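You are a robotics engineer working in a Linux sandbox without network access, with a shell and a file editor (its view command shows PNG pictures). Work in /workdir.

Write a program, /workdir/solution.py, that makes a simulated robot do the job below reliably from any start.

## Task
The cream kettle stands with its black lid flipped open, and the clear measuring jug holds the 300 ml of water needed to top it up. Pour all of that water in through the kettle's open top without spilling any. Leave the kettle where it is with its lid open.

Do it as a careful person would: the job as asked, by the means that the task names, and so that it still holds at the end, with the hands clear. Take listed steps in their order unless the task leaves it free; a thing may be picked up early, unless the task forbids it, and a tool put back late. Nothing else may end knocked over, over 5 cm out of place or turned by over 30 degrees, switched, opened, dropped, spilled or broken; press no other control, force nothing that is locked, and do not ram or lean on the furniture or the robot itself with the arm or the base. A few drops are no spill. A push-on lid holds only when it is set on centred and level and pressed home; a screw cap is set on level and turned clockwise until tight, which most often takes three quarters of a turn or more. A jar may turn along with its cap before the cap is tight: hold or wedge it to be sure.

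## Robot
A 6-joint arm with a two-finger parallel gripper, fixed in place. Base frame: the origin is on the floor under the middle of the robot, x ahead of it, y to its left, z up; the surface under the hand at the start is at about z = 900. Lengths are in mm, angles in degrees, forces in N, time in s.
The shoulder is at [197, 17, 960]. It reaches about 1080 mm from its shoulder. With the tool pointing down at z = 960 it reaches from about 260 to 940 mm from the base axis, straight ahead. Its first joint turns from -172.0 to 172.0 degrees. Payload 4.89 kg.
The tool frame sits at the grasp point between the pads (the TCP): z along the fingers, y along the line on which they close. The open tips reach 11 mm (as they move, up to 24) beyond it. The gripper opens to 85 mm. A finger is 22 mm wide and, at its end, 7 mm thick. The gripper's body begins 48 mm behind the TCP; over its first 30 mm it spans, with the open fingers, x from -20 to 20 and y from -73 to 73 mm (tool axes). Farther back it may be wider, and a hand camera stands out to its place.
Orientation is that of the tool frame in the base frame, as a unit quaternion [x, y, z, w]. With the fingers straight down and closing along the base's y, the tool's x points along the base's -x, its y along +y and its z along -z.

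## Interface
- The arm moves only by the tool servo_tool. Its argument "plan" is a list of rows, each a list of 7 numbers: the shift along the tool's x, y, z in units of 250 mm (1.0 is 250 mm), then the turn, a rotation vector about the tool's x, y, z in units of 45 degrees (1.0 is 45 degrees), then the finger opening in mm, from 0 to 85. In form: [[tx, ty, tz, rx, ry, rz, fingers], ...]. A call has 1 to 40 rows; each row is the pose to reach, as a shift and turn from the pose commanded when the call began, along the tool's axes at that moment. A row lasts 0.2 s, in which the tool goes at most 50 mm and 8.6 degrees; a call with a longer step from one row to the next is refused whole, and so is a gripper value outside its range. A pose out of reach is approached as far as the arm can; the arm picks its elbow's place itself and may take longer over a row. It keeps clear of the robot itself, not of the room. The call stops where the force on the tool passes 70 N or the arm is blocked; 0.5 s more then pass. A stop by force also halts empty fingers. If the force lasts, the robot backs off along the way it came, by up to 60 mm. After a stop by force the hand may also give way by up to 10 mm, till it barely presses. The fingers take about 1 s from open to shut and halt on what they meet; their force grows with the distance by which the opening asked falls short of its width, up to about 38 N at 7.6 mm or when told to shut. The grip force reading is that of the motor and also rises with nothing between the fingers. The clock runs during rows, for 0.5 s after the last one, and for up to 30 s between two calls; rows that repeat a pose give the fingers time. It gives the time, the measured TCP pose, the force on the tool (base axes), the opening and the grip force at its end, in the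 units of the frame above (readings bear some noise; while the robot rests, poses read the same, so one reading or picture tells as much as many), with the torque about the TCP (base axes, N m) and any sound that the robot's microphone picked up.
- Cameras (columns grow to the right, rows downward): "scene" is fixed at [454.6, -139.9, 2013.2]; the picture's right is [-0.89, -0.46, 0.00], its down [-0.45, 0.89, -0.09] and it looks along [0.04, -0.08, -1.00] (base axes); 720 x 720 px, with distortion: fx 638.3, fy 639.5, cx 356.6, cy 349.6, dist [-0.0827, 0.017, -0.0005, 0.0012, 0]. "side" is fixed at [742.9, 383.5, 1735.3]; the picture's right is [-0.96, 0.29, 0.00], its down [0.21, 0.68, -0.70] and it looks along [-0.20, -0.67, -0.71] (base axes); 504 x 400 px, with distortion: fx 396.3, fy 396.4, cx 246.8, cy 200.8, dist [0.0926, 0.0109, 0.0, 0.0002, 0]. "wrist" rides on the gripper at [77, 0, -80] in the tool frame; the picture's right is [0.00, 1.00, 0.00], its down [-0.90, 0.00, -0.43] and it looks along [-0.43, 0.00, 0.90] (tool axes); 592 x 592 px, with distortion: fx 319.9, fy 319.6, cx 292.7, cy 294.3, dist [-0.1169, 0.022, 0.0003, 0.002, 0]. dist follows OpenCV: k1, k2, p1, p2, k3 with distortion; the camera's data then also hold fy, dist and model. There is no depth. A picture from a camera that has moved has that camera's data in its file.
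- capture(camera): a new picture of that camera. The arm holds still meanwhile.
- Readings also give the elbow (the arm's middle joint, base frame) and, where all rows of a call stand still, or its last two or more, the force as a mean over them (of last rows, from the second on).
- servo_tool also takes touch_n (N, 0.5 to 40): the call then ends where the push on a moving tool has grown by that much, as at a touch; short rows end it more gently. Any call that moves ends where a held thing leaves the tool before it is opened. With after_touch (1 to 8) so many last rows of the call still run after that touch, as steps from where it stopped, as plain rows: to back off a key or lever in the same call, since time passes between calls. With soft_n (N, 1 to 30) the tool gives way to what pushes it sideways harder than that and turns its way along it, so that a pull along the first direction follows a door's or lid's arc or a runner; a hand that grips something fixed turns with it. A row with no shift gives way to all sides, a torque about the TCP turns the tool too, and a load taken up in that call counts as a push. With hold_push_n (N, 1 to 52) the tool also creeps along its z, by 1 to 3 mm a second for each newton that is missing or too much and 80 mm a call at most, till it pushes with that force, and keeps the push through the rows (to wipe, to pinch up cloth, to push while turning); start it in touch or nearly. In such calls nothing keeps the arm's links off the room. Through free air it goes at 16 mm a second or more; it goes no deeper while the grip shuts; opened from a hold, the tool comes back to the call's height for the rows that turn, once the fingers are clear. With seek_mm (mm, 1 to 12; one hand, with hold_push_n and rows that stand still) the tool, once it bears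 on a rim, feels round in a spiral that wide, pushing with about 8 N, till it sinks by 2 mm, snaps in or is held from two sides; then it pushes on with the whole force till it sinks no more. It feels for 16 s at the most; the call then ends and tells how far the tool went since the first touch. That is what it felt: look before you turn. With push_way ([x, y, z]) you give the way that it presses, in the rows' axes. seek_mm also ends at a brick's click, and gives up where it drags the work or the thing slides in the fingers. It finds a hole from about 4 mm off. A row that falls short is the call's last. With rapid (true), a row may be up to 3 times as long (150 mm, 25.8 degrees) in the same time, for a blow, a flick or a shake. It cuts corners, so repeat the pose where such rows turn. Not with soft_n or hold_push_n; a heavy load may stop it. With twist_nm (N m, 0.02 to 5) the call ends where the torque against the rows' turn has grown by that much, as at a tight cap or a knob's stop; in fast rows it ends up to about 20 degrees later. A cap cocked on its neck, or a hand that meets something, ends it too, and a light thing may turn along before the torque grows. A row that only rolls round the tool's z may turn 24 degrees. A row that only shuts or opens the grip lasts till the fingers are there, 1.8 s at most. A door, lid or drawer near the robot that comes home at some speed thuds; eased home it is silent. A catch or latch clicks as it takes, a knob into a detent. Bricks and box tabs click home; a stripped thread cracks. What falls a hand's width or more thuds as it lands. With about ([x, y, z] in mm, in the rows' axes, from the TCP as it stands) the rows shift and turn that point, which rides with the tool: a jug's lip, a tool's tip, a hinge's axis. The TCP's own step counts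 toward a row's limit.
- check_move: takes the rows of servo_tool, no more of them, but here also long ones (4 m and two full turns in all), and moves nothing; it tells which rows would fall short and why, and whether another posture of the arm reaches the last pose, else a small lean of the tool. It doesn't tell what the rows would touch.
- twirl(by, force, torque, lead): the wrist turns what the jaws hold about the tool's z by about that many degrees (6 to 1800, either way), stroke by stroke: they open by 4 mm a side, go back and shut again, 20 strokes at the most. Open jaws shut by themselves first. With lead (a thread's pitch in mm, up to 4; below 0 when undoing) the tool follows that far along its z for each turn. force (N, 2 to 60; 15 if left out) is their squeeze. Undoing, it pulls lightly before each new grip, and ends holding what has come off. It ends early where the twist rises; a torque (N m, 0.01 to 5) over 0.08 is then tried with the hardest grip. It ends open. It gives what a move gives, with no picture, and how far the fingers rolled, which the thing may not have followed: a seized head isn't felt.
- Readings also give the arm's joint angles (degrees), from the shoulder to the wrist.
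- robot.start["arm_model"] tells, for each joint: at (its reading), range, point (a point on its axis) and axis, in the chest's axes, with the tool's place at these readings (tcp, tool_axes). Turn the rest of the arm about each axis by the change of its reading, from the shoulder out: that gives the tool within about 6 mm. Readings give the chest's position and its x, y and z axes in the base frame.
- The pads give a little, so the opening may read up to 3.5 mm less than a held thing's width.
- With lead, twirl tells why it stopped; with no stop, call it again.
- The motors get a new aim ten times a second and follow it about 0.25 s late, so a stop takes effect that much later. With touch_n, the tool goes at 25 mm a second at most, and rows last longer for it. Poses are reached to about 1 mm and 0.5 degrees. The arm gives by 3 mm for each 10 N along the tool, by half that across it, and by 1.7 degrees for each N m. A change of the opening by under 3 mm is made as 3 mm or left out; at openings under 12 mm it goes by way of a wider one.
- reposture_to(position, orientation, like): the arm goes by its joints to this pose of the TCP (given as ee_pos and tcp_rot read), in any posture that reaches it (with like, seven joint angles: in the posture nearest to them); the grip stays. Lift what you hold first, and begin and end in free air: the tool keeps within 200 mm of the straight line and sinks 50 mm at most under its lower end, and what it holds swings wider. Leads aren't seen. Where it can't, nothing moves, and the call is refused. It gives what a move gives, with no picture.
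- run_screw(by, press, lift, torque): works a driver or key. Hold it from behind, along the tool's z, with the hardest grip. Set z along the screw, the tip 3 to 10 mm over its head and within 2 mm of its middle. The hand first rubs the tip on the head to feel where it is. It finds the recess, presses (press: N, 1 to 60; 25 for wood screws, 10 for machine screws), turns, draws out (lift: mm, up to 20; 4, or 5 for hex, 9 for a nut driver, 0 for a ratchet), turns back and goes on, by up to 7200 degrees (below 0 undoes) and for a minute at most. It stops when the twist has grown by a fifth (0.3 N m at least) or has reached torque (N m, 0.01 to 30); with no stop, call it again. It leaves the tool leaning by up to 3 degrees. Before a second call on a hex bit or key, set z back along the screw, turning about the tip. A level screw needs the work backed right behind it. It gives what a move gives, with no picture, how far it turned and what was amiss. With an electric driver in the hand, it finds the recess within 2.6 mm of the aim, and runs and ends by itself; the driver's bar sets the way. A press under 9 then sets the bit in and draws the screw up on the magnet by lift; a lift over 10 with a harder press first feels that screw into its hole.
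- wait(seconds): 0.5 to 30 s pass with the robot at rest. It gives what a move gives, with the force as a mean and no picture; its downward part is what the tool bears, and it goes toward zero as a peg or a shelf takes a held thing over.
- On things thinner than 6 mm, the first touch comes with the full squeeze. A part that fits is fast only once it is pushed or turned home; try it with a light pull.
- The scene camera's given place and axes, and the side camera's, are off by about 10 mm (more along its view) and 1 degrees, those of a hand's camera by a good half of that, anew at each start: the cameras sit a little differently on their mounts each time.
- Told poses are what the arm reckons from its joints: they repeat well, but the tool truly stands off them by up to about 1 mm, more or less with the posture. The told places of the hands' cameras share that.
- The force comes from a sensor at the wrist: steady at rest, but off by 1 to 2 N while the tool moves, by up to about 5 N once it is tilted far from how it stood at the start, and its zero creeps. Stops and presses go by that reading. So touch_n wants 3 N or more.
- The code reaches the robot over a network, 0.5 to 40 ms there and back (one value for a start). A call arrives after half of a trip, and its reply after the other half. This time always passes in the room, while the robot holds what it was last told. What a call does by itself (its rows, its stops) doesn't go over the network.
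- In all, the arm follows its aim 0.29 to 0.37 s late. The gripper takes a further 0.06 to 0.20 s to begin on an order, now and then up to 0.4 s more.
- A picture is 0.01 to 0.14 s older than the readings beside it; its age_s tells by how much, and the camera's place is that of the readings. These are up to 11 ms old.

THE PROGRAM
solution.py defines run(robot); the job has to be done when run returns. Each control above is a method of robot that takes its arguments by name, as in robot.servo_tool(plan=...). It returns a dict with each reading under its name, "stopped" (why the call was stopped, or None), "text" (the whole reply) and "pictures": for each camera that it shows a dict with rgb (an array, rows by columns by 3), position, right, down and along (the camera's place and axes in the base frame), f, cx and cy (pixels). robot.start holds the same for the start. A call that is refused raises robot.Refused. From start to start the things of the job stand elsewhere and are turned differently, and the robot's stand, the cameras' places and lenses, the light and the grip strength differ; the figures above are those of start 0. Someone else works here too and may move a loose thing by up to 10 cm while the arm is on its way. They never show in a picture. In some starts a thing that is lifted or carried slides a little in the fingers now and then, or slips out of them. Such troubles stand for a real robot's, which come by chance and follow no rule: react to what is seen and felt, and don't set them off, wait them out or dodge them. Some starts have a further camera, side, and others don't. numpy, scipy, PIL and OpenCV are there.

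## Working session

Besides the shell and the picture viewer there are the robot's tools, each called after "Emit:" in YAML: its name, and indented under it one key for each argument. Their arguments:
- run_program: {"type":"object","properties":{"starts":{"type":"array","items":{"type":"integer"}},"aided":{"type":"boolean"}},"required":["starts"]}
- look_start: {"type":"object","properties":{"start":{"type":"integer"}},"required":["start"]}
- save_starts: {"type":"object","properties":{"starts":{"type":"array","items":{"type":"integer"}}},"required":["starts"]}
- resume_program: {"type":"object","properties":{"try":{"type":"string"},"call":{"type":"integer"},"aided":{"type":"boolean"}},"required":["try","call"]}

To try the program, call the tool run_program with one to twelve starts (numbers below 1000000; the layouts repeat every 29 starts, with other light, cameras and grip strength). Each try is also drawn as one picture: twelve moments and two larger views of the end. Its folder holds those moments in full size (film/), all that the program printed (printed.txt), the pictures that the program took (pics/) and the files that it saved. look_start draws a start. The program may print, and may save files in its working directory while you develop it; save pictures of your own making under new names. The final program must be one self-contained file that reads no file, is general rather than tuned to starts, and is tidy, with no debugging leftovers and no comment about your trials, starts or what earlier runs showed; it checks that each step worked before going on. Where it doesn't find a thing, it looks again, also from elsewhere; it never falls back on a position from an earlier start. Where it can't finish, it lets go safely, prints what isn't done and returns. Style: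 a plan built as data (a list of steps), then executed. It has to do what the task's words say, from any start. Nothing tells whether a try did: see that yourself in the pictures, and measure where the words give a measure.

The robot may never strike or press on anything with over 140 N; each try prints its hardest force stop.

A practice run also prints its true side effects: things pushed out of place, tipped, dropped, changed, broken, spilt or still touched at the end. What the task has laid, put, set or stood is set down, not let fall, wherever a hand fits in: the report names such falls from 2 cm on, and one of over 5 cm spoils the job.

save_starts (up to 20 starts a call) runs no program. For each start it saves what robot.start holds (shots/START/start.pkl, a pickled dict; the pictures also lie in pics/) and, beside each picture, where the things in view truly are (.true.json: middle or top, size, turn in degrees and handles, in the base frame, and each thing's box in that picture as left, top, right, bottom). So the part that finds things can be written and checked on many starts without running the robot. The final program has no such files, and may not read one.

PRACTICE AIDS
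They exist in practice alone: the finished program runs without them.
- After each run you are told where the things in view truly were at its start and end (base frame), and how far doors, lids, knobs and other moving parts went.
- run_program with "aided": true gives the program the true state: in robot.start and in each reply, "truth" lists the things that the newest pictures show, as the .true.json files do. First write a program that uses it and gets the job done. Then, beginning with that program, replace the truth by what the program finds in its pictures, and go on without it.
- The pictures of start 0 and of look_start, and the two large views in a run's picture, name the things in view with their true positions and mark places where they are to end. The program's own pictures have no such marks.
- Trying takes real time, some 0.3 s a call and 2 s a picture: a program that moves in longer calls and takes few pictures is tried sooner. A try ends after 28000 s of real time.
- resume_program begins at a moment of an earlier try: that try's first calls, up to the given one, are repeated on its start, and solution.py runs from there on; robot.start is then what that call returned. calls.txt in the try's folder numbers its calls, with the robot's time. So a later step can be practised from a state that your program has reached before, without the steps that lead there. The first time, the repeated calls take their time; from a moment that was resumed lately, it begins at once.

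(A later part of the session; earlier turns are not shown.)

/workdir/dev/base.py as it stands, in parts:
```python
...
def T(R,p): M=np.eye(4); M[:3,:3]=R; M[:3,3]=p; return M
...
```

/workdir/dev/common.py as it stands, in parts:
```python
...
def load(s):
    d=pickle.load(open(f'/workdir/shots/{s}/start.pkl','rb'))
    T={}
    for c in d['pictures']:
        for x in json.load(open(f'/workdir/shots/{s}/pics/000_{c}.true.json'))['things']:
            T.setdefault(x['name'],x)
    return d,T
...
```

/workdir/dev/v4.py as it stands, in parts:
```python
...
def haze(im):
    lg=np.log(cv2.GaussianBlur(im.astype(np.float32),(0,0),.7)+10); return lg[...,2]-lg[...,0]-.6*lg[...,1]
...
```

View /tmp/a.png

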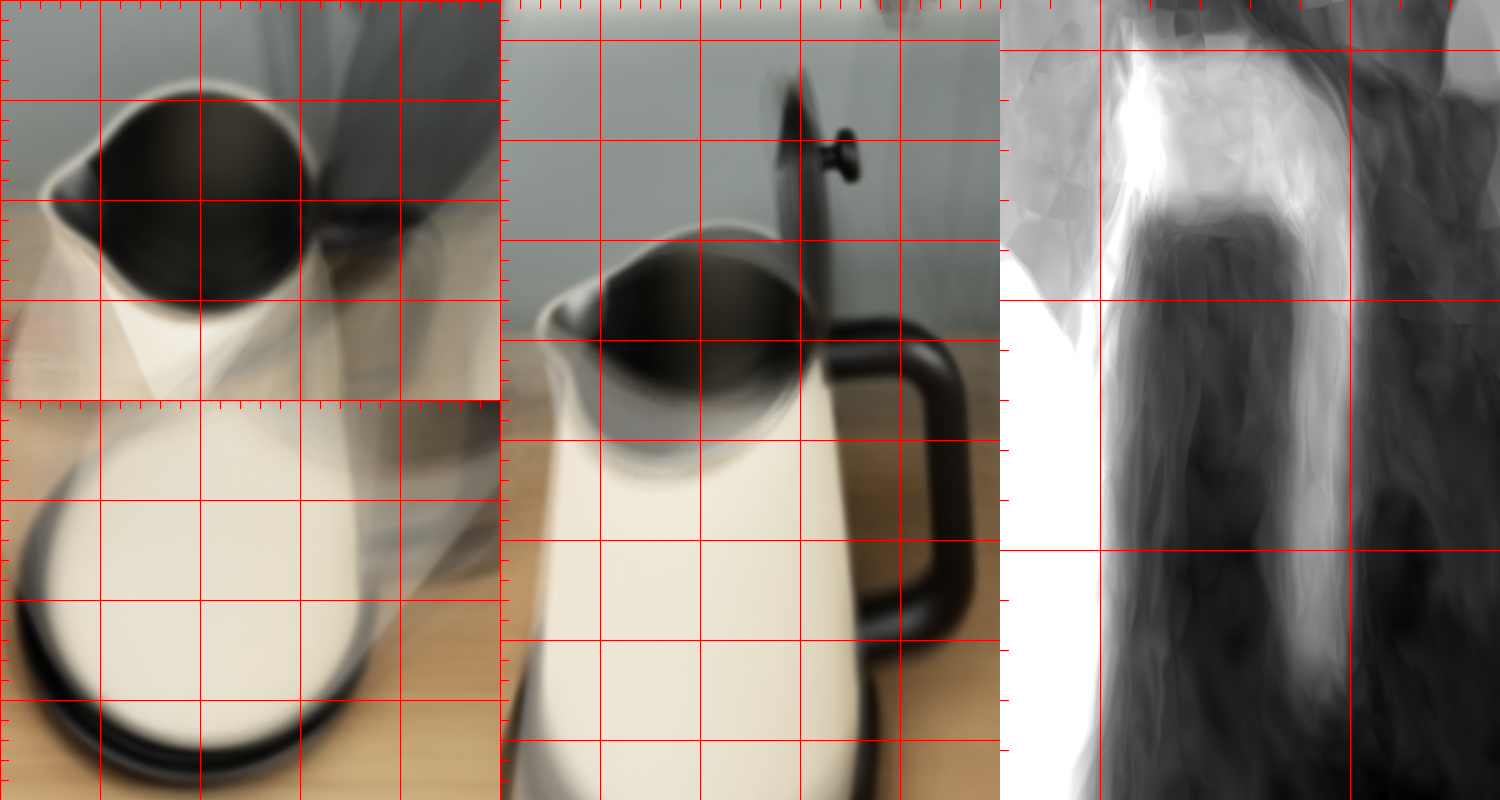

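```bash
mkdir -p /workdir/src; cd /workdir/src; cat > a_head.py <<'E'
"""Pour the water from the measuring jug into the open kettle.

The hand camera finds the counter, the kettle and the jug. The jug is taken by
its handle from the side, so that pouring is a roll of the wrist. Where the
handle cannot be reached like that, the jug is first swivelled on the counter,
and swivelled back when it is empty.

Lengths are in mm, angles in degrees, forces in N. Poses are 4 x 4 matrices.
The frames of jug and kettle stand on the counter, with x toward the handle.
"""
import itertools
from collections import namedtuple

import cv2
import numpy as np
from scipy import ndimage
from scipy.optimize import least_squares, minimize
from scipy.spatial.transform import Rotation

COUNTER = 900.0
X, Y, Z = np.eye(3)


# ---------------------------------------------------------------- geometry

def unit(v):
    return v / np.linalg.norm(v, axis=-1, keepdims=True)


def wrap(angle):
    return (angle + 180) % 360 - 180


def toward(azimuth):
    a = np.radians(azimuth)
    return np.stack([np.cos(a), np.sin(a), 0 * a], -1)


def azimuth_of(v):
    return np.degrees(np.arctan2(v[1], v[0]))


def frame(axes=np.eye(3), origin=(0, 0, 0)):
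    pose = np.eye(4)
    pose[:3, :3], pose[:3, 3] = axes, origin
    return pose


def shift(v):
    return frame(origin=v)


def turn(vector):
    return frame(cv2.Rodrigues(np.radians(vector, dtype=float))[0])


def standing(x, y, yaw=0.0):
    return shift([x, y, COUNTER]) @ turn(Z * yaw)


def yaw_of(pose):
    return azimuth_of(pose[:3, 0])


def apply(pose, points):
    return np.asarray(points) @ pose[:3, :3].T + pose[:3, 3]


def step_between(a, b):
    """Shift and rotation vector from pose a to pose b, in the axes of a."""
    d = np.linalg.inv(a) @ b
    return d[:3, 3], Rotation.from_matrix(d[:3, :3]).as_rotvec(degrees=True)


def gap(a, b):
    """Distance and angle between two poses."""
    return np.linalg.norm(step_between(a, b), axis=1)


def glide(a, b, mm, degrees):
    """Poses from a to b, speeding up and slowing down, in steps no larger than given."""
    move, spin = step_between(a, b)
    n = int(np.pi / 2 * max(gap(a, b) / [mm, degrees])) + 1
    shares = (1 - np.cos(np.pi * np.arange(1, n + 1) / n)) / 2
    return [a @ shift(move * s) @ turn(spin * s) for s in shares]


E
cat > b_vision.py <<'E'
# ------------------------------------------------------------------ vision

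class View:
    """A picture of the hand camera, with the channels that things are found in."""

    def __init__(self, picture, mount=np.eye(4)):
        left, _, right = np.linalg.svd([picture["right"], picture["down"], picture["along"]])
        self.told = frame((left @ right).T, picture["position"])
        self.pose = self.told @ mount
        self.focal = np.array([picture["f"], picture.get("fy", picture["f"])])
        self.centre = np.array([picture["cx"], picture["cy"]])
        self.dist = np.array(picture.get("dist", np.zeros(5)), float)
        self.grey = cv2.cvtColor(picture["rgb"], cv2.COLOR_RGB2GRAY)
        r, g, b = cv2.split(cv2.GaussianBlur(picture["rgb"].astype(np.float32), (0, 0), 0.9) + 10)
        # Wood grain cancels out of the haze, while clear plastic and water raise it.
        self.haze = np.log(b / r) - 0.6 * np.log(g)
        self.dark = -np.log(np.maximum(np.maximum(r, g), b) + 20)
        self.wood = (r > 1.25 * b) & (g > 1.08 * b) & (g > 0.62 * r) & (r > g) & (r > 70)

    def pixels(self, points):
        p = apply(np.linalg.inv(self.pose), points)
        x, y = (p[..., i] / np.maximum(p[..., 2], 1) for i in (0, 1))
        k1, k2, p1, p2, k3 = self.dist
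        rr = np.minimum(x * x + y * y, 4)
        s = 1 + rr * (k1 + rr * (k2 + rr * k3))
        bent = [x * s + 2 * p1 * x * y + p2 * (rr + 2 * x * x),
                y * s + 2 * p2 * x * y + p1 * (rr + 2 * y * y)]
        return np.where(rr[..., None] < 4, np.stack(bent, -1) * self.focal + self.centre, -9)

    def on_level(self, pixels, z):
        lens = np.c_[np.r_[np.diag(self.focal), [[0, 0]]], [*self.centre, 1]]
        flat = cv2.undistortPoints(pixels[:, None].astype(float), lens, self.dist)[:, 0]
        rays = np.c_[flat, np.ones(len(flat))] @ self.pose[:3, :3].T
        return self.pose[:3, 3] + rays * (z - self.pose[2, 3]) / rays[:, 2:]

    def sample(self, channel, points):
        """A channel's values at a table of points; NaN outside the picture."""
        image = getattr(self, channel).astype(np.float32, copy=False)
        return cv2.remap(image, self.pixels(points).astype(np.float32), None,
                         cv2.INTER_LINEAR, borderValue=np.nan)


def calibrate(views):
    """The camera's offset from its told place: with it, the counter's grain agrees in all views."""
    sift = cv2.SIFT_create(3000, contrastThreshold=0.015, enable_precise_upscale=True)
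    features = [(view, *sift.detectAndCompute(view.grey, None)) for view in views]
    pairs = []
    for (a, keys_a, marks_a), (b, keys_b, marks_b) in itertools.combinations(features, 2):
        if min(len(keys_a), len(keys_b)) < 2:
            continue
        found = np.array([keys_a[m.queryIdx].pt + keys_b[m.trainIdx].pt
                          for m, rival in cv2.BFMatcher().knnMatch(marks_a, marks_b, k=2)
                          if m.distance < 0.75 * rival.distance])
        if len(found) > 8:
            apart = a.on_level(found[:, :2], COUNTER) - b.on_level(found[:, 2:], COUNTER)
            found = found[np.linalg.norm(apart, axis=1) < 25]
        if len(found) > 8:
            pairs.append((a, b, found))
    if not pairs:
        return None

    def errors(x):
        for view in views:
            view.pose = view.told @ shift(x[:3]) @ turn(x[3:6])
        return np.concatenate([b.pixels(a.on_level(found[:, :2], COUNTER + x[6])) - found[:, 2:]
                               for a, b, found in pairs])

    x, spread = np.zeros(7), np.array([6, 6, 8, 0.5, 0.5, 0.5, 1])
    for scale in (8, 3, 1.5, 1, 1):
        weight = 1 / np.sqrt(1 + (errors(x) ** 2).sum(1, keepdims=True) / scale ** 2)
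        x = least_squares(lambda x: np.r_[(errors(x) * weight).ravel(), x / spread], x).x
    agreeing = np.linalg.norm(errors(x), axis=1) < 1.5
    return shift(x[:3]) @ turn(x[3:6]) if agreeing.sum() >= 60 else None


def band(points, across, wide, deep=0.0, rounding=0.0, sides=(1, -1)):
    """The edges of a bar along points, with half sizes wide (along across) and deep."""
    along = unit(np.gradient(points, axis=0))
    across = np.broadcast_to(across, points.shape)
    rounding = np.broadcast_to(rounding, len(points))
    return np.concatenate([np.c_[points, side * along, wide * across,
                                 deep * np.cross(along, across), rounding] for side in sides])


def curve(corners, n):
    corners = np.array(corners, float)
    run = np.r_[0, np.cumsum(np.linalg.norm(np.diff(corners, axis=0), axis=1))]
    return np.stack([np.interp(np.linspace(0, run[-1], n), run, c) for c in corners.T], -1)


def ring(radius, z, n, spout=0.0, spread=40.0):
    angles = np.linspace(0, 360, n, endpoint=False)
    bulge = spout * np.cos(np.pi / 2 * np.minimum(abs(angles - 180) / spread, 1)) ** 2
    return toward(angles) * (radius + bulge)[:, None] + Z * z


def disc(radius, z, n, **spout):
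    points = ring(radius - 10, z, n, **spout)
    return band(points, unit(points * [1, 1, 0]), 10, sides=(-1,))


Shape = namedtuple("Shape", "channel contrast round whole")

JUG = Shape(
    "haze", 0.04,
    np.r_[band(ring(59, 144, 24), Z, 0, rounding=1), disc(52, 38, 24)],
    np.r_[band(ring(59, 144, 72, spout=13), Z, 0, rounding=1),
          band(curve([(64, 0, 134), (82, 0, 134), (92, 0, 128), (96, 0, 114), (93.5, 0, 36)], 40),
               Y, 8.5, 3, 3)])

KETTLE = Shape(
    "dark", 0.4,
    np.r_[disc(56, 212, 32), disc(89, 8, 16)],
    np.r_[disc(56, 212, 72, spout=17, spread=34), disc(89, 8, 24),
          band(curve([(70, 0, 196), (105, 0, 197), (122, 0, 180), (127, 0, 80), (115, 0, 58)], 20),
               Y, 0, rounding=11)])


def agreement(shape, edges, poses, views, step):
    """How well the pictures show these edges at each of the poses: from -1 to 1, edge by edge."""
    poses = np.reshape(poses, (-1, 4, 4))
    centre, along, wide, deep = (edges[:, i:i + 3] @ poses[:, :3, :3].transpose(0, 2, 1)
                                 for i in (0, 3, 6, 9))
    centre = centre + poses[:, None, :3, 3]
    scores = []
    for view in views:
        sight = centre - view.pose[:3, 3]
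        out = unit(np.cross(along, sight))
        half = (abs((out * wide).sum(-1)) + abs((out * deep).sum(-1)) + edges[:, 12])[..., None]
        reach = step * np.linalg.norm(sight, axis=-1, keepdims=True) / view.focal[0]
        rise = (view.sample(shape.channel, centre + out * np.maximum(half - reach, 0))
                - view.sample(shape.channel, centre + out * (half + reach))) / shape.contrast
        scores.append(np.nan_to_num(rise / np.hypot(1, rise)))
    return np.mean(scores, 0)


def refine(shape, pose, views):
    """The best standing pose near the given one, and its score."""
    def misfit(x, step):
        return -agreement(shape, shape.whole, standing(*x), views, step).mean()

    x = np.array([*pose[:2, 3], yaw_of(pose)])
    for step in (5, 3, 1.5):
        best = minimize(misfit, x, (step,), "Nelder-Mead", options=dict(
            initial_simplex=x + step * np.eye(4, 3), xatol=0.1, fatol=1e-3))
        x = best.x
    return standing(*x), -best.fun


def find(shape, views, spots):
    """The best standing pose at any of the spots, and its score."""
    poses = np.tile(standing(0, 0), (len(spots), 1, 1))
    poses[:, :2, 3] = spots
    scores = np.concatenate([agreement(shape, shape.round, poses[i:i + 500], views, 3).mean(1)
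                             for i in range(0, len(poses), 500)])
    fits = []
    for _ in range(4):
        spot = spots[scores.argmax()]
        scores[np.linalg.norm(spots - spot, axis=1) < 20] = -1
        turned = [standing(*(spot + (dx, dy)), yaw) for yaw in range(0, 360, 5)
                  for dx in (-3, 0, 3) for dy in (-3, 0, 3)]
        start = turned[agreement(shape, shape.whole, turned, views, 3).mean(1).argmax()]
        fits.append(refine(shape, start, views))
    return max(fits, key=lambda fit: fit[1])


E
cat > ../dev/w1.py <<'E'
import sys,pickle,time
exec(open('/workdir/src/a_head.py').read()+open('/workdir/src/b_vision.py').read())
np.set_printoptions(precision=1,suppress=True,linewidth=200)
D=pickle.load(open('/tmp/D.pkl','rb'))
def tj(T): j=T['measuring jug']; c=np.array(j['centre'])-14.3*toward(j['yaw']); return standing(c[0],c[1],j['yaw'])
def tk(T): c=np.array(T['kettle']['centre'])-31.5*toward(45); return standing(c[0],c[1],45)
def err(P,G): m,r=step_between(G,P); return np.r_[m[:2],r[2]]
if __name__=='__main__':
  spots=np.mgrid[250:1050:4.,-600:200:4.].reshape(2,-1).T
  for s,d in D.items():
    V=[View(p) for p in d['raw']]; m=calibrate(V[:3]); t=time.time()
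    J,sj=find(JUG,V[:3],spots); K,sk=find(KETTLE,V[:3],spots); t=time.time()-t
    m=calibrate(V); J2,sj2=refine(JUG,J,V[3:6]); K2,sk2=refine(KETTLE,K,V[6:])
    print(s,f'{t:.1f}s',err(J,tj(d['truth'])),f'{sj:.2f}',err(J2,tj(d['truth'])),f'{sj2:.2f} K',err(K,tk(d['truth'])),f'{sk:.2f}',err(K2,tk(d['truth'])),f'{sk2:.2f}')
E
python ../dev/w1.py
```

```text
0 4.1s [ 0.2 -1.9  1.1] 0.32 [-0.4 -2.5  0.9] 0.51 K [-2.1 -0.7 -0.9] 0.66 [-0.6 -0.7 -1. ] 0.64
11 4.6s [-0.6 -0.5 -0.8] 0.42 [-0.4 -0.8  0. ] 0.54 K [-1.7  1.5 -0.9] 0.66 [-1.7  2.4 -1.5] 0.66
13 4.5s [-1.9  1.   1.3] 0.39 [-3.8  1.  -0.4] 0.45 K [ 1.   4.8 -0.3] 0.60 [ 0.8  6.  -1.7] 0.62
15 4.3s [-2.7 -0.1 -0.6] 0.45 [-1.7  0.9 -0.7] 0.51 K [ 0.4  0.5 -1.1] 0.65 [ 1.1 -0.  -0.9] 0.66
2 4.4s [ 0.5  2.7 -0.9] 0.25 [-1.   2.4 -1.2] 0.51 K [-0.1  1.1 -0.4] 0.53 [ 0.7 -0.  -0.9] 0.66
20 4.3s [-1.2  0.9 -0.3] 0.32 [-1.4  0.2  0.4] 0.43 K [-2.9  2.8 -1.1] 0.49 [-1.7  1.8 -1.2] 0.63
22 4.5s [ 2.5  1.4 -1.3] 0.36 [ 0.7 -0.7  0.3] 0.46 K [-1.   3.4 -1.1] 0.66 [-0.2  1.3 -0.6] 0.59
25 4.5s [-3.2 -1.3  1. ] 0.32 [-2.9  1.2 -0.2] 0.50 K [-0.6  4.  -1. ] 0.47 [ 0.4  2.7 -0.8] 0.66
26 4.4s [ 0.5  0.1 -0.6] 0.33 [ 0.2  1.2 -1. ] 0.49 K [-0.7  1.3 -0.8] 0.58 [-0.5 -0.5 -0.6] 0.64
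27 4.2s [-1.2  2.4 -0.6] 0.36 [-2.3  0.9  0.5] 0.48 K [-2.7  1.2 -1.1] 0.64 [-1.2  1.5 -1.8] 0.63
5 4.2s [-0.7 -2.6 -2.8] 0.30 [-1.   0.8 -0.5] 0.42 K [ 0.2  3.2 -0.2] 0.51 [ 0.6  2.3 -0.9] 0.64
6 4.3s [ 0.1 -0.4 -0.2] 0.47 [-0.4 -1.1  0.3] 0.49 K [-2.5  3.9 -1.1] 0.58 [-2.   2.5 -1.2] 0.60
```

```bash
cd /workdir/dev; cat > w2.py <<'E'
exec(open('w1.py').read().split("if __name__")[0])
for s in (13,25,6,0,27):
    d=D[s]; V=[View(p) for p in d['raw']]; m=calibrate(V); J=tj(d['truth']); K=tk(d['truth'])
    print(s,step_between(np.eye(4),m),[p.get('age_s') for p in d['raw']], d['truth']['kettle']['centre'],d['truth']['measuring jug']['centre'])
    print('  J',*[(refine(JUG,J,[v])[0]-J)[:2,3] for v in V[1:6]])
    print('  K',*[(refine(KETTLE,K,[v])[0]-K)[:2,3] for v in V[0:3]+V[6:]])
    for sh,P,vs in ((JUG,J,V[1:6]),(KETTLE,K,V[0:3]+V[6:])):
        f=lambda x:-agreement(sh,sh.whole,shift([0,0,x[3]])@standing(*x[:3]),vs,1.5).mean()
        x=np.r_[P[:2,3],yaw_of(P),0]; r=minimize(f,x,method='Nelder-Mead',options=dict(initial_simplex=x+2*np.eye(5,4))); print('  free z',r.x-x,r.fun)
E
python w2.py
```

```text
13 (array([0.4, 0.4, 0.2]), array([0.4, 0.1, 0. ])) [0.122, 0.116, 0.13, 0.112, 0.125, 0.14, 0.122, 0.139] [722.0, -268.0, 1014.0] [586.0, -87.0, 972.0]
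  J [-1.7  3.9] [0.4 0.5] [-2.4  1.5] [-1.3  2.2] [-1.6  3.9]
  K [-3.2  3.4] [-1.2  3.3] [-1.4  3.9] [-4.5  4. ] [-1.1  2.9]
  free z [-1.8  3.4 -0.1 -0.2] -0.41051000356674194
  free z [-0.9  3.4 -0.6 -1. ] -0.610837459564209
25 (array([ 3.6, -6.6, -6.6]), array([-0.2, -0.1, -0.1])) [0.094, 0.067, 0.076, 0.092, 0.069, 0.065, 0.073, 0.069] [821.0, -140.0, 1014.0] [608.0, 133.0, 972.0]
  J [-4.  -0.4] [0.4 3.4] [0.7 0.2] [1.2 3.1] [-0.3  3.5]
  K [-2.   0.1] [-1.8  1.2] [-1.3  2.5] [-2.3  2.2] [-0.7  1.9]
  free z [-0.1  3.1 -0.3 -0.4] -0.4527645707130432
  free z [-1.6  2.  -0.8 -0. ] -0.548855185508728
6 (array([1.1, 4. , 5.7]), array([-0.1,  0.4, -0.8])) [0.052, 0.04, 0.036, 0.031, 0.049, 0.054, 0.026, 0.052] [811.0, -271.0, 1014.0] [603.0, -57.0, 972.0]
  J [0.1 2.5] [ 0.4 -1. ] [-2.1  0.4] [-0.2  0.6] [-0.6  2.1]
  K [-4.4  2.7] [-4.  -0.3] [-3.1  0.6] [-4.1  0.2] [-1.7 -0.2]
  free z [-0.4  1.2  0.3 -0.5] -0.4826158881187439
  free z [-1.6 -0.3 -1.  -2. ] -0.5971962213516235
0 (array([-4.8, -3.4,  8.5]), array([-0.4, -0.2,  0.2])) [0.107, 0.11, 0.118, 0.106, 0.115, 0.122, 0.12, 0.106] [794.0, -196.0, 1014.0] [671.0, -26.0, 972.0]
  J [3.7 1.3] [ 3.6 -3. ] [ 1.6 -2.3] [ 2.4 -2.3] [1.9 0.3]
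  K [-6.  -1.6] [-1.1 -2. ] [0.3 0.3] [-1.8 -1.1] [ 1.  -0.9]
  free z [ 1.8 -1.8  0.9 -0.2] -0.4873911738395691
  free z [ 1.1 -1.5 -0.9 -1.7] -0.6552200317382812
27 (array([-1.9,  5.8,  5.9]), array([ 0. , -0.2,  0.3])) [0.018, 0.037, 0.04, 0.041, 0.045, 0.036, 0.027, 0.018] [739.0, -129.0, 1014.0] [589.0, 51.0, 972.0]
  J [-0.7 -2.6] [ 2.7 -1.6] [ 1.9 -2.2] [ 2.4 -1.1] [ 1.9 -0.4]
  K [-3.6 -1.2] [-3.  -1.9] [-1.  0.] [-3.  -0.5] [-0.3  0.7]
  free z [ 2.3 -1.2  0.5 -1.3] -0.43671151995658875
  free z [ 0.1 -1.  -1.3 -2.7] -0.653510570526123
```

```bash
cd /workdir/dev; cat > w3.py <<'E'
exec(open('w1.py').read().split("if __name__")[0])
d=pickle.load(open('../shots/6/start.pkl','rb')); m=d['arm_model']; print(m); print(d['elbow'],d['ee_pos'])
ims=[]
for f,n in (('../runs/004_start6/log.pkl',(2,5)),('../runs/006_start1/log.pkl',(5,10))):
    L=pickle.load(open(f,'rb'))
    for i in n:
        l=L[i]; v=View(l['pic']); M=l['tool']; u=v.pixels(apply(M,[[20,0,-100]]))[0].astype(int); h=110 if l['cam']=='side' else 190
        im=cv2.copyMakeBorder(l['pic']['rgb'][...,::-1],300,300,300,300,0)[u[1]+300-h:u[1]+300+h,u[0]+300-h:u[0]+300+h]; k=450/h
        im=cv2.resize((255*(im/255)**.6).astype(np.uint8),None,fx=k,fy=k,interpolation=cv2.INTER_CUBIC)
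        for p in ([0,0,0],[77,0,-80],[77,50,-80],[77,-50,-80],[0,0,-100],[0,0,-242]):
            q=(v.pixels(apply(M,[p]))[0]-u+h)*k; cv2.circle(im,tuple(q.astype(int)),4,(0,0,255),-1)
        ims.append(im)
cv2.imwrite('/tmp/a.png',cv2.resize(np.vstack([np.hstack(ims[:2]),np.hstack(ims[2:])]),None,fx=.8,fy=.8))
E
python w3.py
```

```text
{'at': [-26.87, -18.71, 0.0, 77.65, 58.92, 90.02, -26.82], 'range': [[-170.0, 170.0], [-95.0, 112.0], [0.0, 0.0], [2.0, 164.0], [-66.0, 273.0], [-170.0, 170.0], [-175.0, 175.0]], 'point': [[60.0, 0.0, 0.0], [122.4, 123.1, 0.0], [122.4, 123.1, 0.0], [-58.5, 67.9, 402.5], [241.1, -83.9, 604.8], [298.5, 29.4, 604.8], [387.7, -15.8, 504.7]], 'axis': [[0.0, 0.0, 1.0], [0.4519, 0.8921, 0.0], [0.0, 0.0, 0.0], [0.4519, 0.8921, 0.0], [-0.4519, -0.8921, 0.0], [-0.8921, 0.4519, 0.0003], [-0.0005, -0.0002, -1.0]], 'slides': [False, False, False, False, False, False, False], 'tcp': [387.6, -15.9, 362.7], 'tool_axes': [[-1.0, 0.0008, 0.0005], [0.0008, 1.0, -0.0002], [-0.0005, -0.0002, -1.0]]}
[-58.0, 68.0, 1363.2] [387.6, -15.7, 1322.6]
```

View /tmp/a.png

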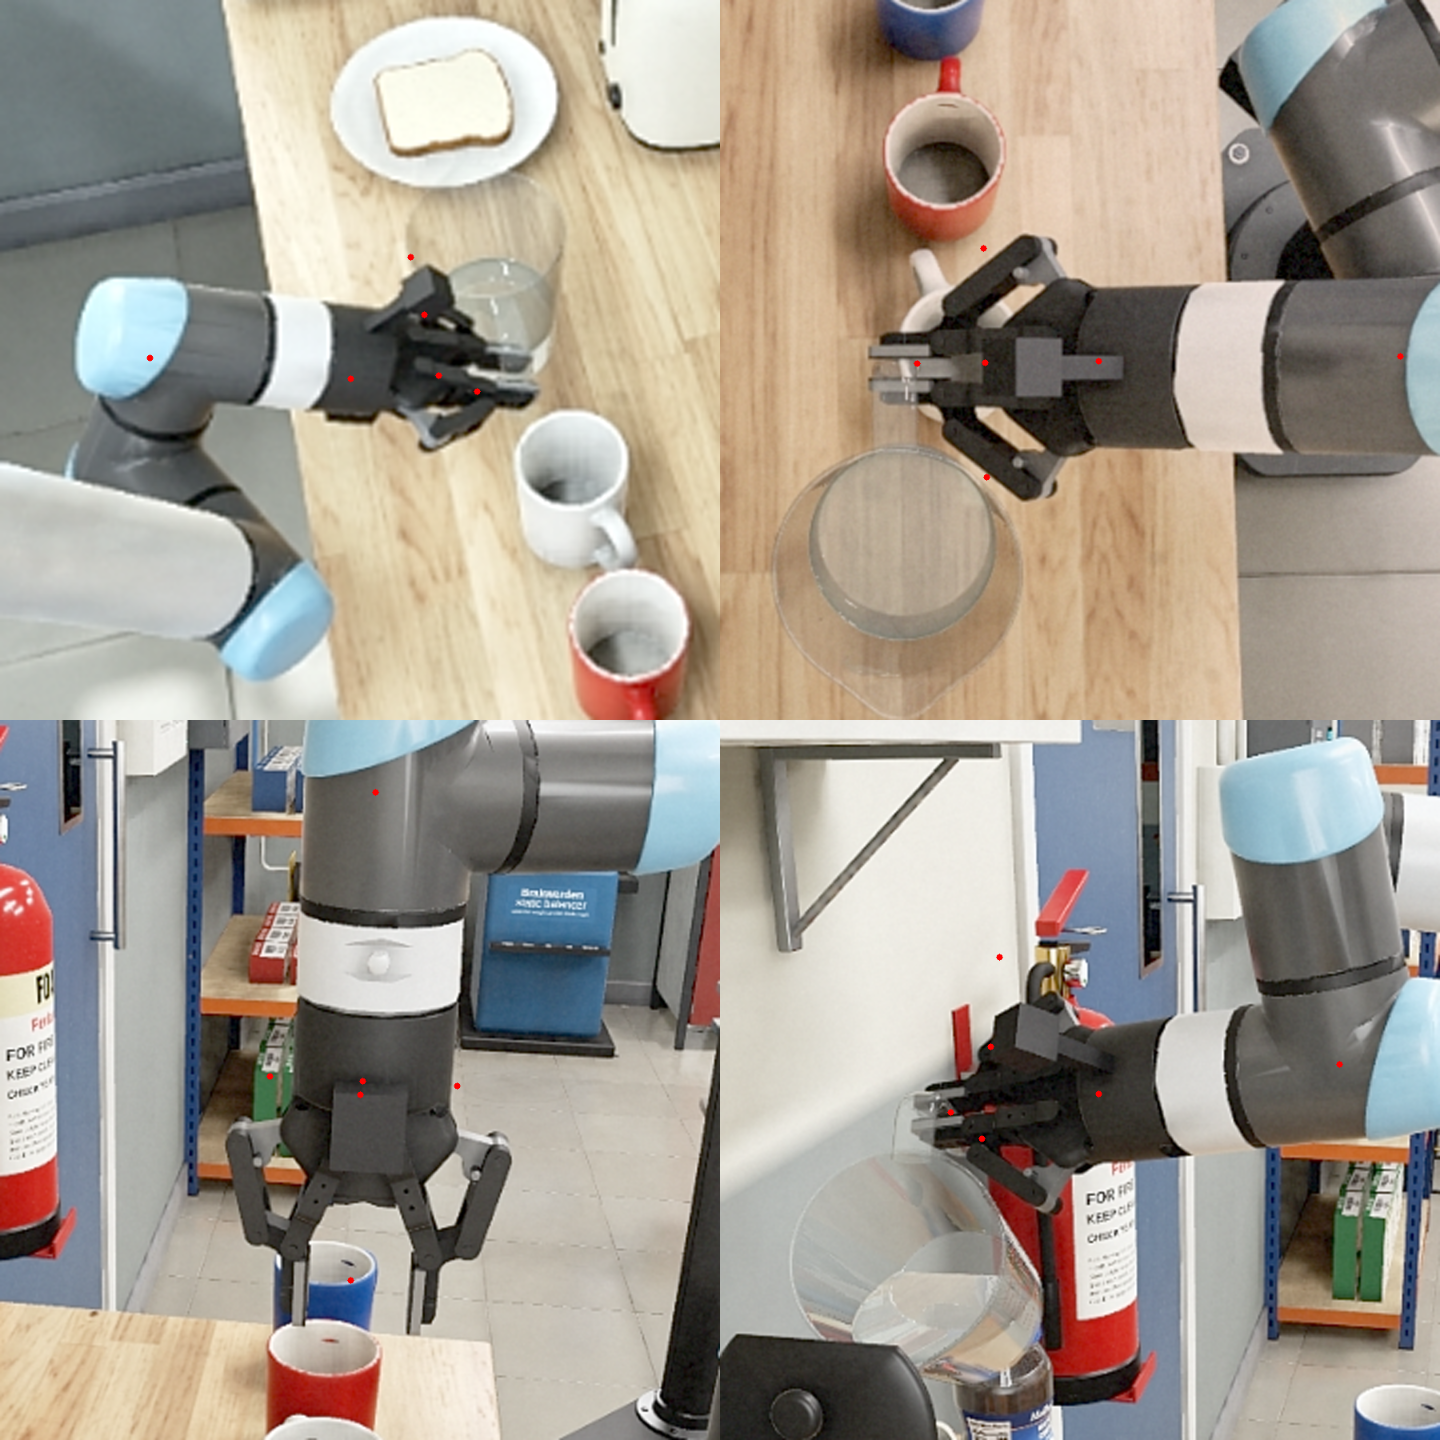

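```bash
cd /workdir/src; cat > c_room.py <<'E'
# ---------------------------------------------------------------- the room

def from_box(points, low, high):
    return np.linalg.norm(np.maximum(np.maximum(low - points, points - high), 0), axis=-1)


class Room:
    """What stands in the way. Space is free where the bare counter was seen through it."""

    CELL = 8.0
    CORNER = np.array([0.0, -800.0, COUNTER])
    SIZE = (160, 175, 45)
    TALLEST = 200           # taken for clutter whose top wasn't seen
    SHELF = (240, 560)      # depth and height of the wall shelf over the counter

    def __init__(self, views):
        self.cells = self.CORNER + self.CELL * np.moveaxis(np.indices(self.SIZE), 0, -1)
        self.height = np.full(self.SIZE[:2], float(self.TALLEST))
        for level in range(int(self.TALLEST / self.CELL), -1, -1):
            for view in views:
                self.height[view.sample("wood", self.cells[:, :, level]) > 0.99] = level * self.CELL
        labels, count = ndimage.label(ndimage.binary_opening(self.height == 0, iterations=2))
        if not count:
            raise Setback("the counter isn't in sight")
        self.bare = self.cells[:, :, 0][labels == 1 + np.bincount(labels.ravel())[1:].argmax()]
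        corners = cv2.boxPoints(cv2.minAreaRect(self.bare[:, :2].astype(np.float32)))
        sides = np.c_[corners[1:3] - corners[:2], [0, 0]]
        across = unit(min(sides, key=np.linalg.norm))
        self.inward = across * np.sign(across @ self.bare.mean(0))
        self.front, self.wall = np.percentile(self.bare @ self.inward, [0.1, 99.9])
        self.kettle = self.distance = None

    def spots(self):
        """Places on the counter, a few mm apart."""
        spots = np.mgrid[0:1280:4.0, -800:600:4.0].reshape(2, -1).T
        hull = cv2.convexHull(self.bare[:, :2].astype(np.float32))
        return spots[[cv2.pointPolygonTest(hull, tuple(spot), True) > 30 for spot in spots]]

    def furnish(self, kettle, jug):
        """Kettle and jug have shapes of their own; all else is clutter."""
        self.kettle = kettle
        floor, height = self.cells[:, :, 0], ndimage.grey_closing(self.height, 3)
        for pose, radius, reach in ((kettle, 105, 150), (jug, 70, 110)):
            p = apply(np.linalg.inv(pose), floor)
            handle = from_box(p, [0, 0, 0], [reach - 25, 0, 0]) < 25
            height[(np.hypot(p[..., 0], p[..., 1]) < radius) | handle] = 0
        height[floor @ self.inward < self.front + 3 * self.CELL] = 0
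        solid = self.cells[..., 2] - COUNTER < ndimage.grey_opening(height, 2)[..., None]
        self.distance = ndimage.distance_transform_edt(~solid) * self.CELL

    def clearance(self, points):
        """The distance from each point to the nearest obstacle."""
        index = np.moveaxis((points - self.CORNER) / self.CELL, -1, 0)
        clutter = ndimage.map_coordinates(self.distance, index, order=1, mode="nearest")
        depth, z = points @ self.inward, points[..., 2] - COUNTER
        counter = np.hypot(np.maximum(self.front - depth, 0), np.maximum(z, 0))
        shelf = np.hypot(np.maximum(self.wall - self.SHELF[0] - depth, 0),
                         np.maximum(self.SHELF[1] - z, 0))
        p = apply(np.linalg.inv(self.kettle), points)
        radius = np.interp(z, [25, 30, 212], [89, 78, 61])
        body = np.hypot(np.maximum(np.hypot(p[..., 0], p[..., 1]) - radius, 0), np.maximum(z - 213, 0))
        spout = from_box(p, [-79, -22, 170], [0, 22, 213])
        handle = from_box(p, [0, -13, 38], [141, 13, 209])
        lid = from_box(p, [42, -58, 212], [82, 58, 335])
        return np.min([clutter, counter, self.wall - depth, shelf, body, spout, handle, lid], 0)


E
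cat > ../dev/w4.py <<'E'
exec(open('w1.py').read().split("if __name__")[0]); exec(open('../src/c_room.py').read())
ims=[];ms=[]
for s,d in D.items():
    V=[View(p) for p in d['raw'][:6]]; calibrate(V); J=tj(d['truth']); K=tk(d['truth']); t=time.time()
    R3=Room(V[:3]); R=Room(V); R.furnish(K,J); n=len(R3.spots())
    print(s,round(time.time()-t,1),n,*[np.array([azimuth_of(r.inward),r.front-K[:3,3]@r.inward,r.wall-K[:3,3]@r.inward]) for r in (R3,R)])
    u,v=np.meshgrid(np.arange(-550,550,2.2),np.arange(-230,500,2.2))
    P=apply(K,np.dstack([u,v,0*u])); H=0*u
    for z in range(12,260,6): H[R.clearance(P+Z*z)<4]=z
    g=cv2.applyColorMap(np.clip(H,0,255).astype(np.uint8),cv2.COLORMAP_TURBO)[:,::-1].copy(); cv2.putText(g,str(s),(5,320),0,.7,(255,255,255),2); ims.append(g)
    m=d['raw'][1]['rgb'][...,::-1].copy(); m[V[1].wood]=m[V[1].wood]*.5+[0,120,0]; ms.append(cv2.resize(m,(333,333),interpolation=cv2.INTER_AREA))
cv2.imwrite('/tmp/a.png',np.vstack([np.hstack(ims[i:i+4]) for i in range(0,12,4)]+[np.pad(np.hstack(ms[i:i+6]),((0,0),(0,2),(0,0))) for i in (0,6)]))
E
cd ../dev; python w4.py
```

```text
0 0.7 30223 [ -45.  -400.2  199.4] [ -45.  -400.2  199.4]
11 0.8 34770 [ -45.  -405.9  256. ] [ -45.  -405.9  253.4]
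13 0.6 34351 [ -44.6 -408.5  192.6] [ -44.6 -408.5  192.6]
15 0.5 30061 [ -45.  -400.9  198.7] [ -45.  -400.9  198.7]
2 0.6 27177 [ -45.  -400.9  198.7] [ -46.4 -406.4  214.7]
20 0.5 37231 [ -45.  -475.2  198. ] [ -40.  -447.6  254.6]
22 0.5 34155 [ -45.  -475.9  135.1] [ -45.  -475.9  140.7]
25 0.5 34986 [ -45.4 -450.9  165.6] [ -45.4 -450.9  165.6]
26 0.5 32721 [ -45.  -405.9  261.6] [ -46.1 -409.5  256.6]
27 0.5 30909 [ -45.  -370.5  234.8] [ -46.2 -386.7  243.4]
5 0.5 33458 [ -45.  -444.1  178.2] [ -45.  -444.1  178.2]
6 0.5 33450 [ -45.  -470.9  128.7] [ -45.  -470.9  128.7]
```

View /tmp/a.png

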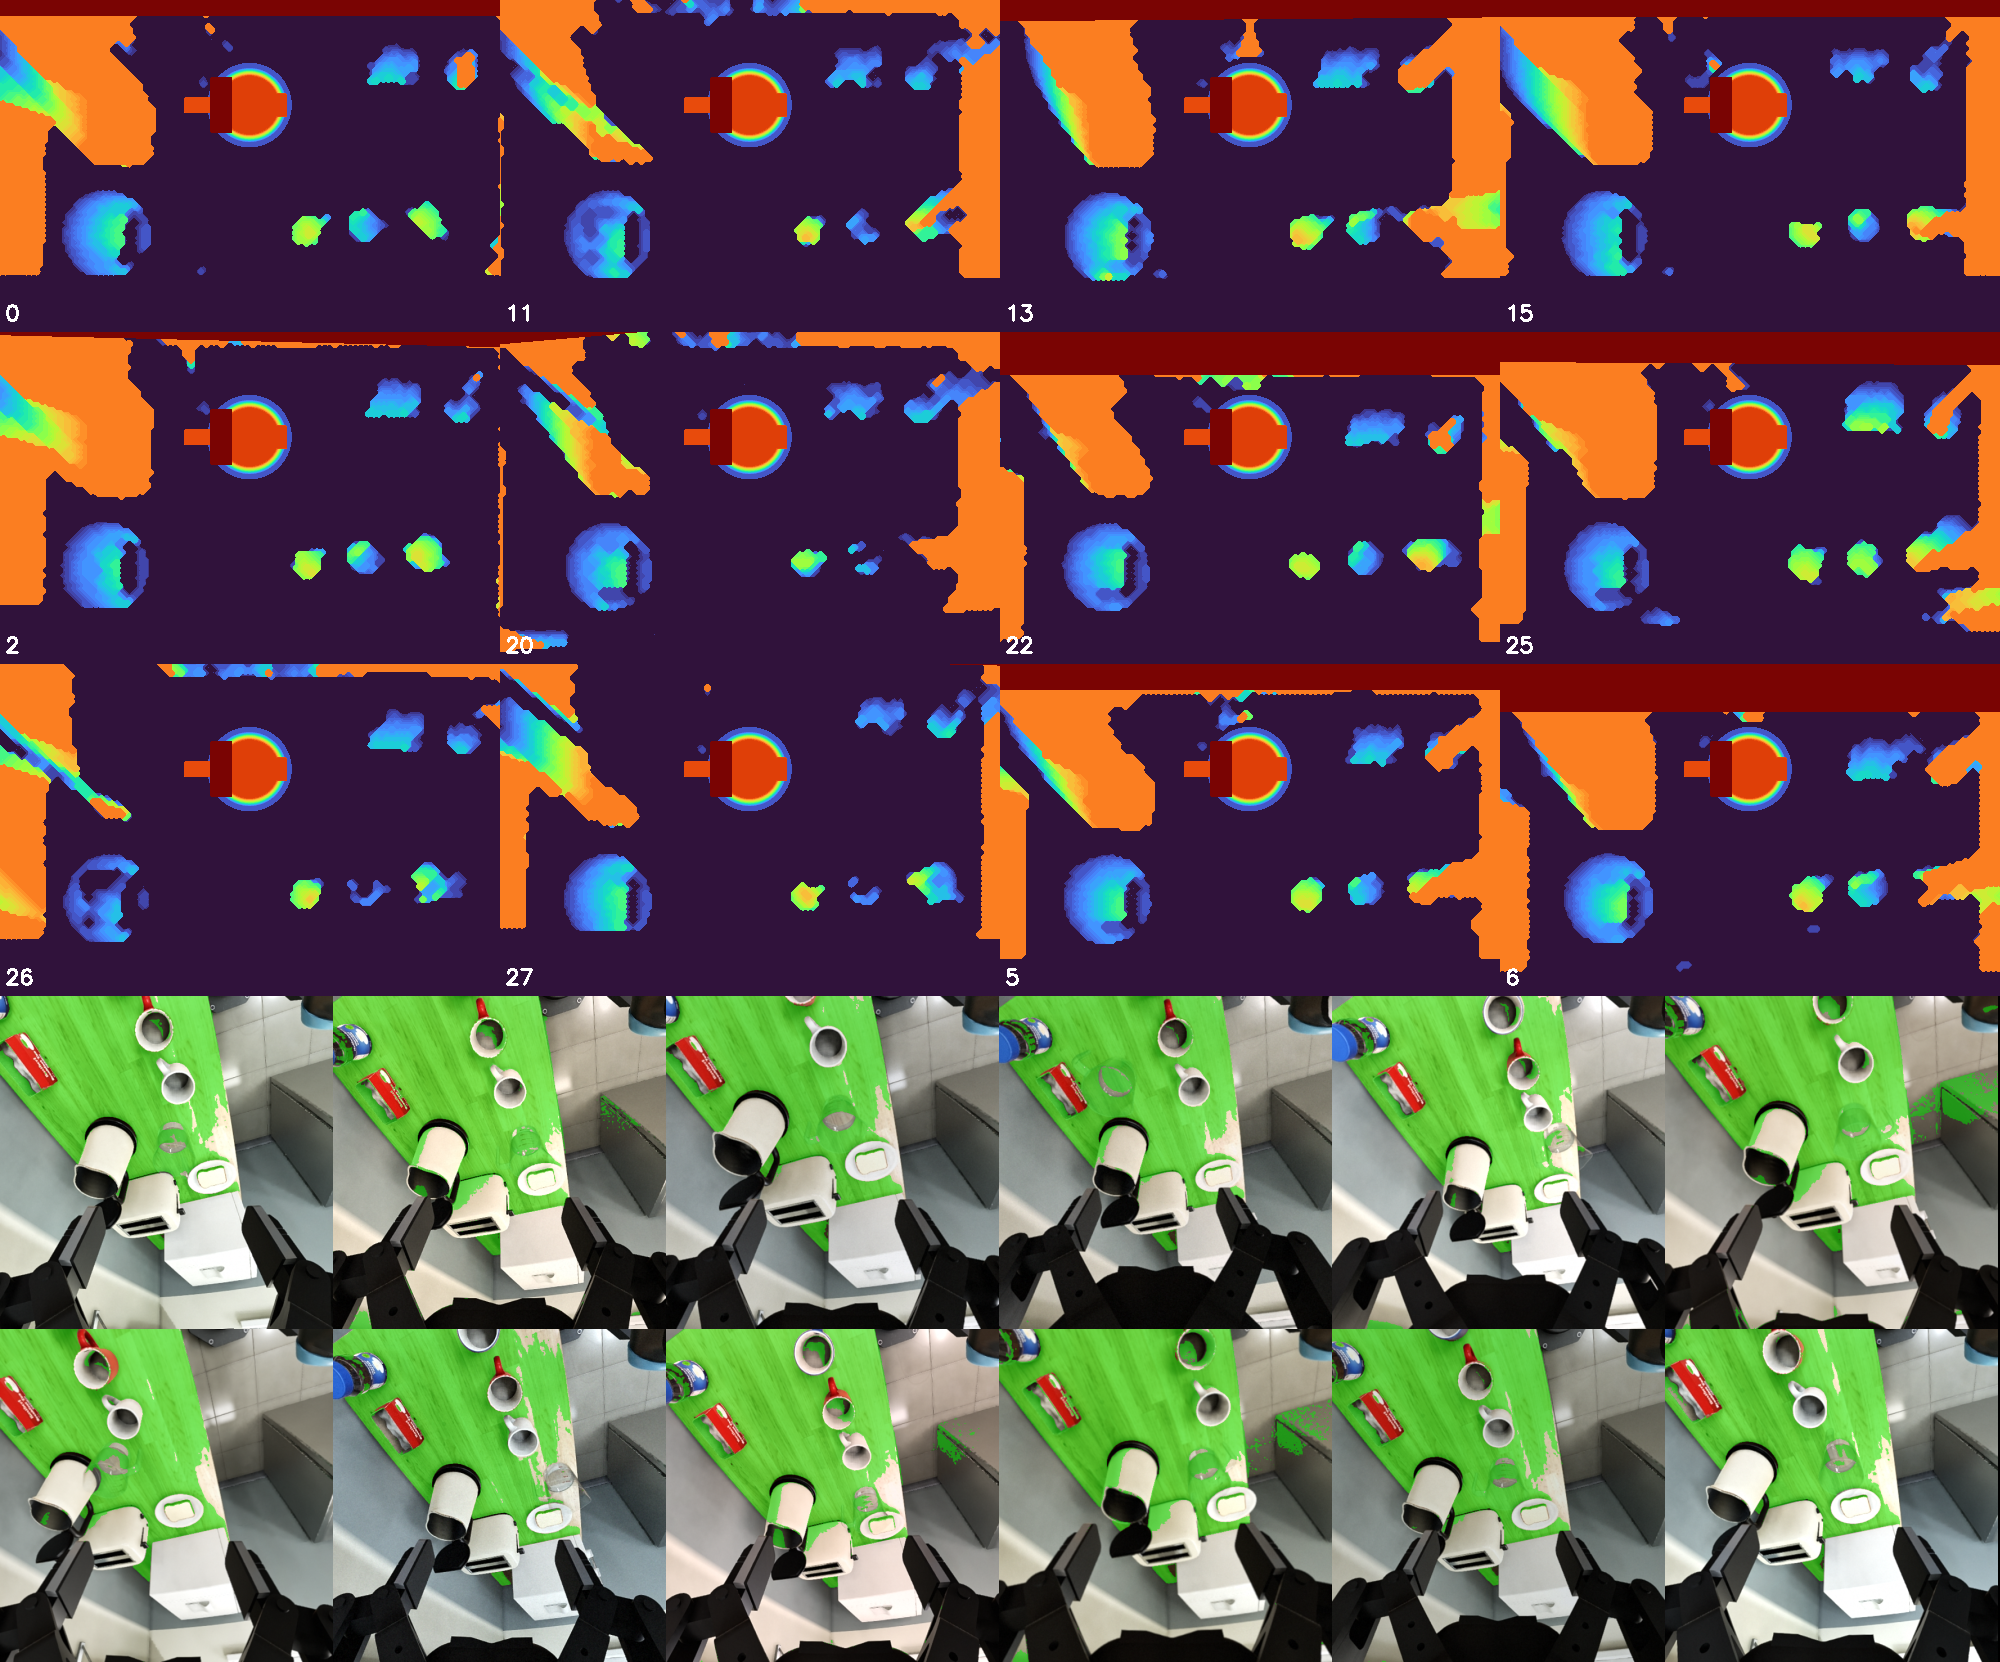

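```bash
cd /workdir/dev; cat > w5.py <<'E'
exec(open('w1.py').read().split("if __name__")[0])
ms=[]
for s,i in ((26,1),(20,2),(27,1),(25,1),(11,3),(13,5)):
    im=D[s]['raw'][i]['rgb']; v=View(D[s]['raw'][i])
    r,g,b=cv2.split(cv2.GaussianBlur(im.astype(np.float32),(0,0),.9)+10)
    sat=np.log(r/b); c=(sat>.35)&(g>b)&(g>.62*r)&(g>100)
    h=v.haze-np.median(v.haze[c]); hue=np.log(r/g)-.4*sat; hue-=np.median(hue[c]); print(s,np.median(v.haze[c]),np.median(sat[c]),np.median(g[c]))
    a=cv2.applyColorMap(np.clip((h+.2)*255/.8,0,255).astype(np.uint8),cv2.COLORMAP_TURBO)
    hh=cv2.applyColorMap(np.clip((hue+.2)*255/.4,0,255).astype(np.uint8),cv2.COLORMAP_TURBO)
    w=ndimage.binary_opening((abs(h)<.17)&(abs(hue)<.07),iterations=2)
    m=im[...,::-1].copy(); m[w]=m[w]*.5+[0,120,0]
    ms.append(cv2.resize(np.vstack([a,hh,m]),(330,990),interpolation=cv2.INTER_AREA))
cv2.imwrite('/tmp/a.png',np.hstack(ms))
E
python w5.py
```

```text
26 -3.6384282 0.5260243 178.336
20 -3.6065543 0.50486565 178.76666
27 -3.631471 0.5799548 160.6021
25 -3.496612 0.46263748 157.63396
11 -3.6220205 0.5379448 175.86087
13 -3.5665464 0.46867585 176.44235
```

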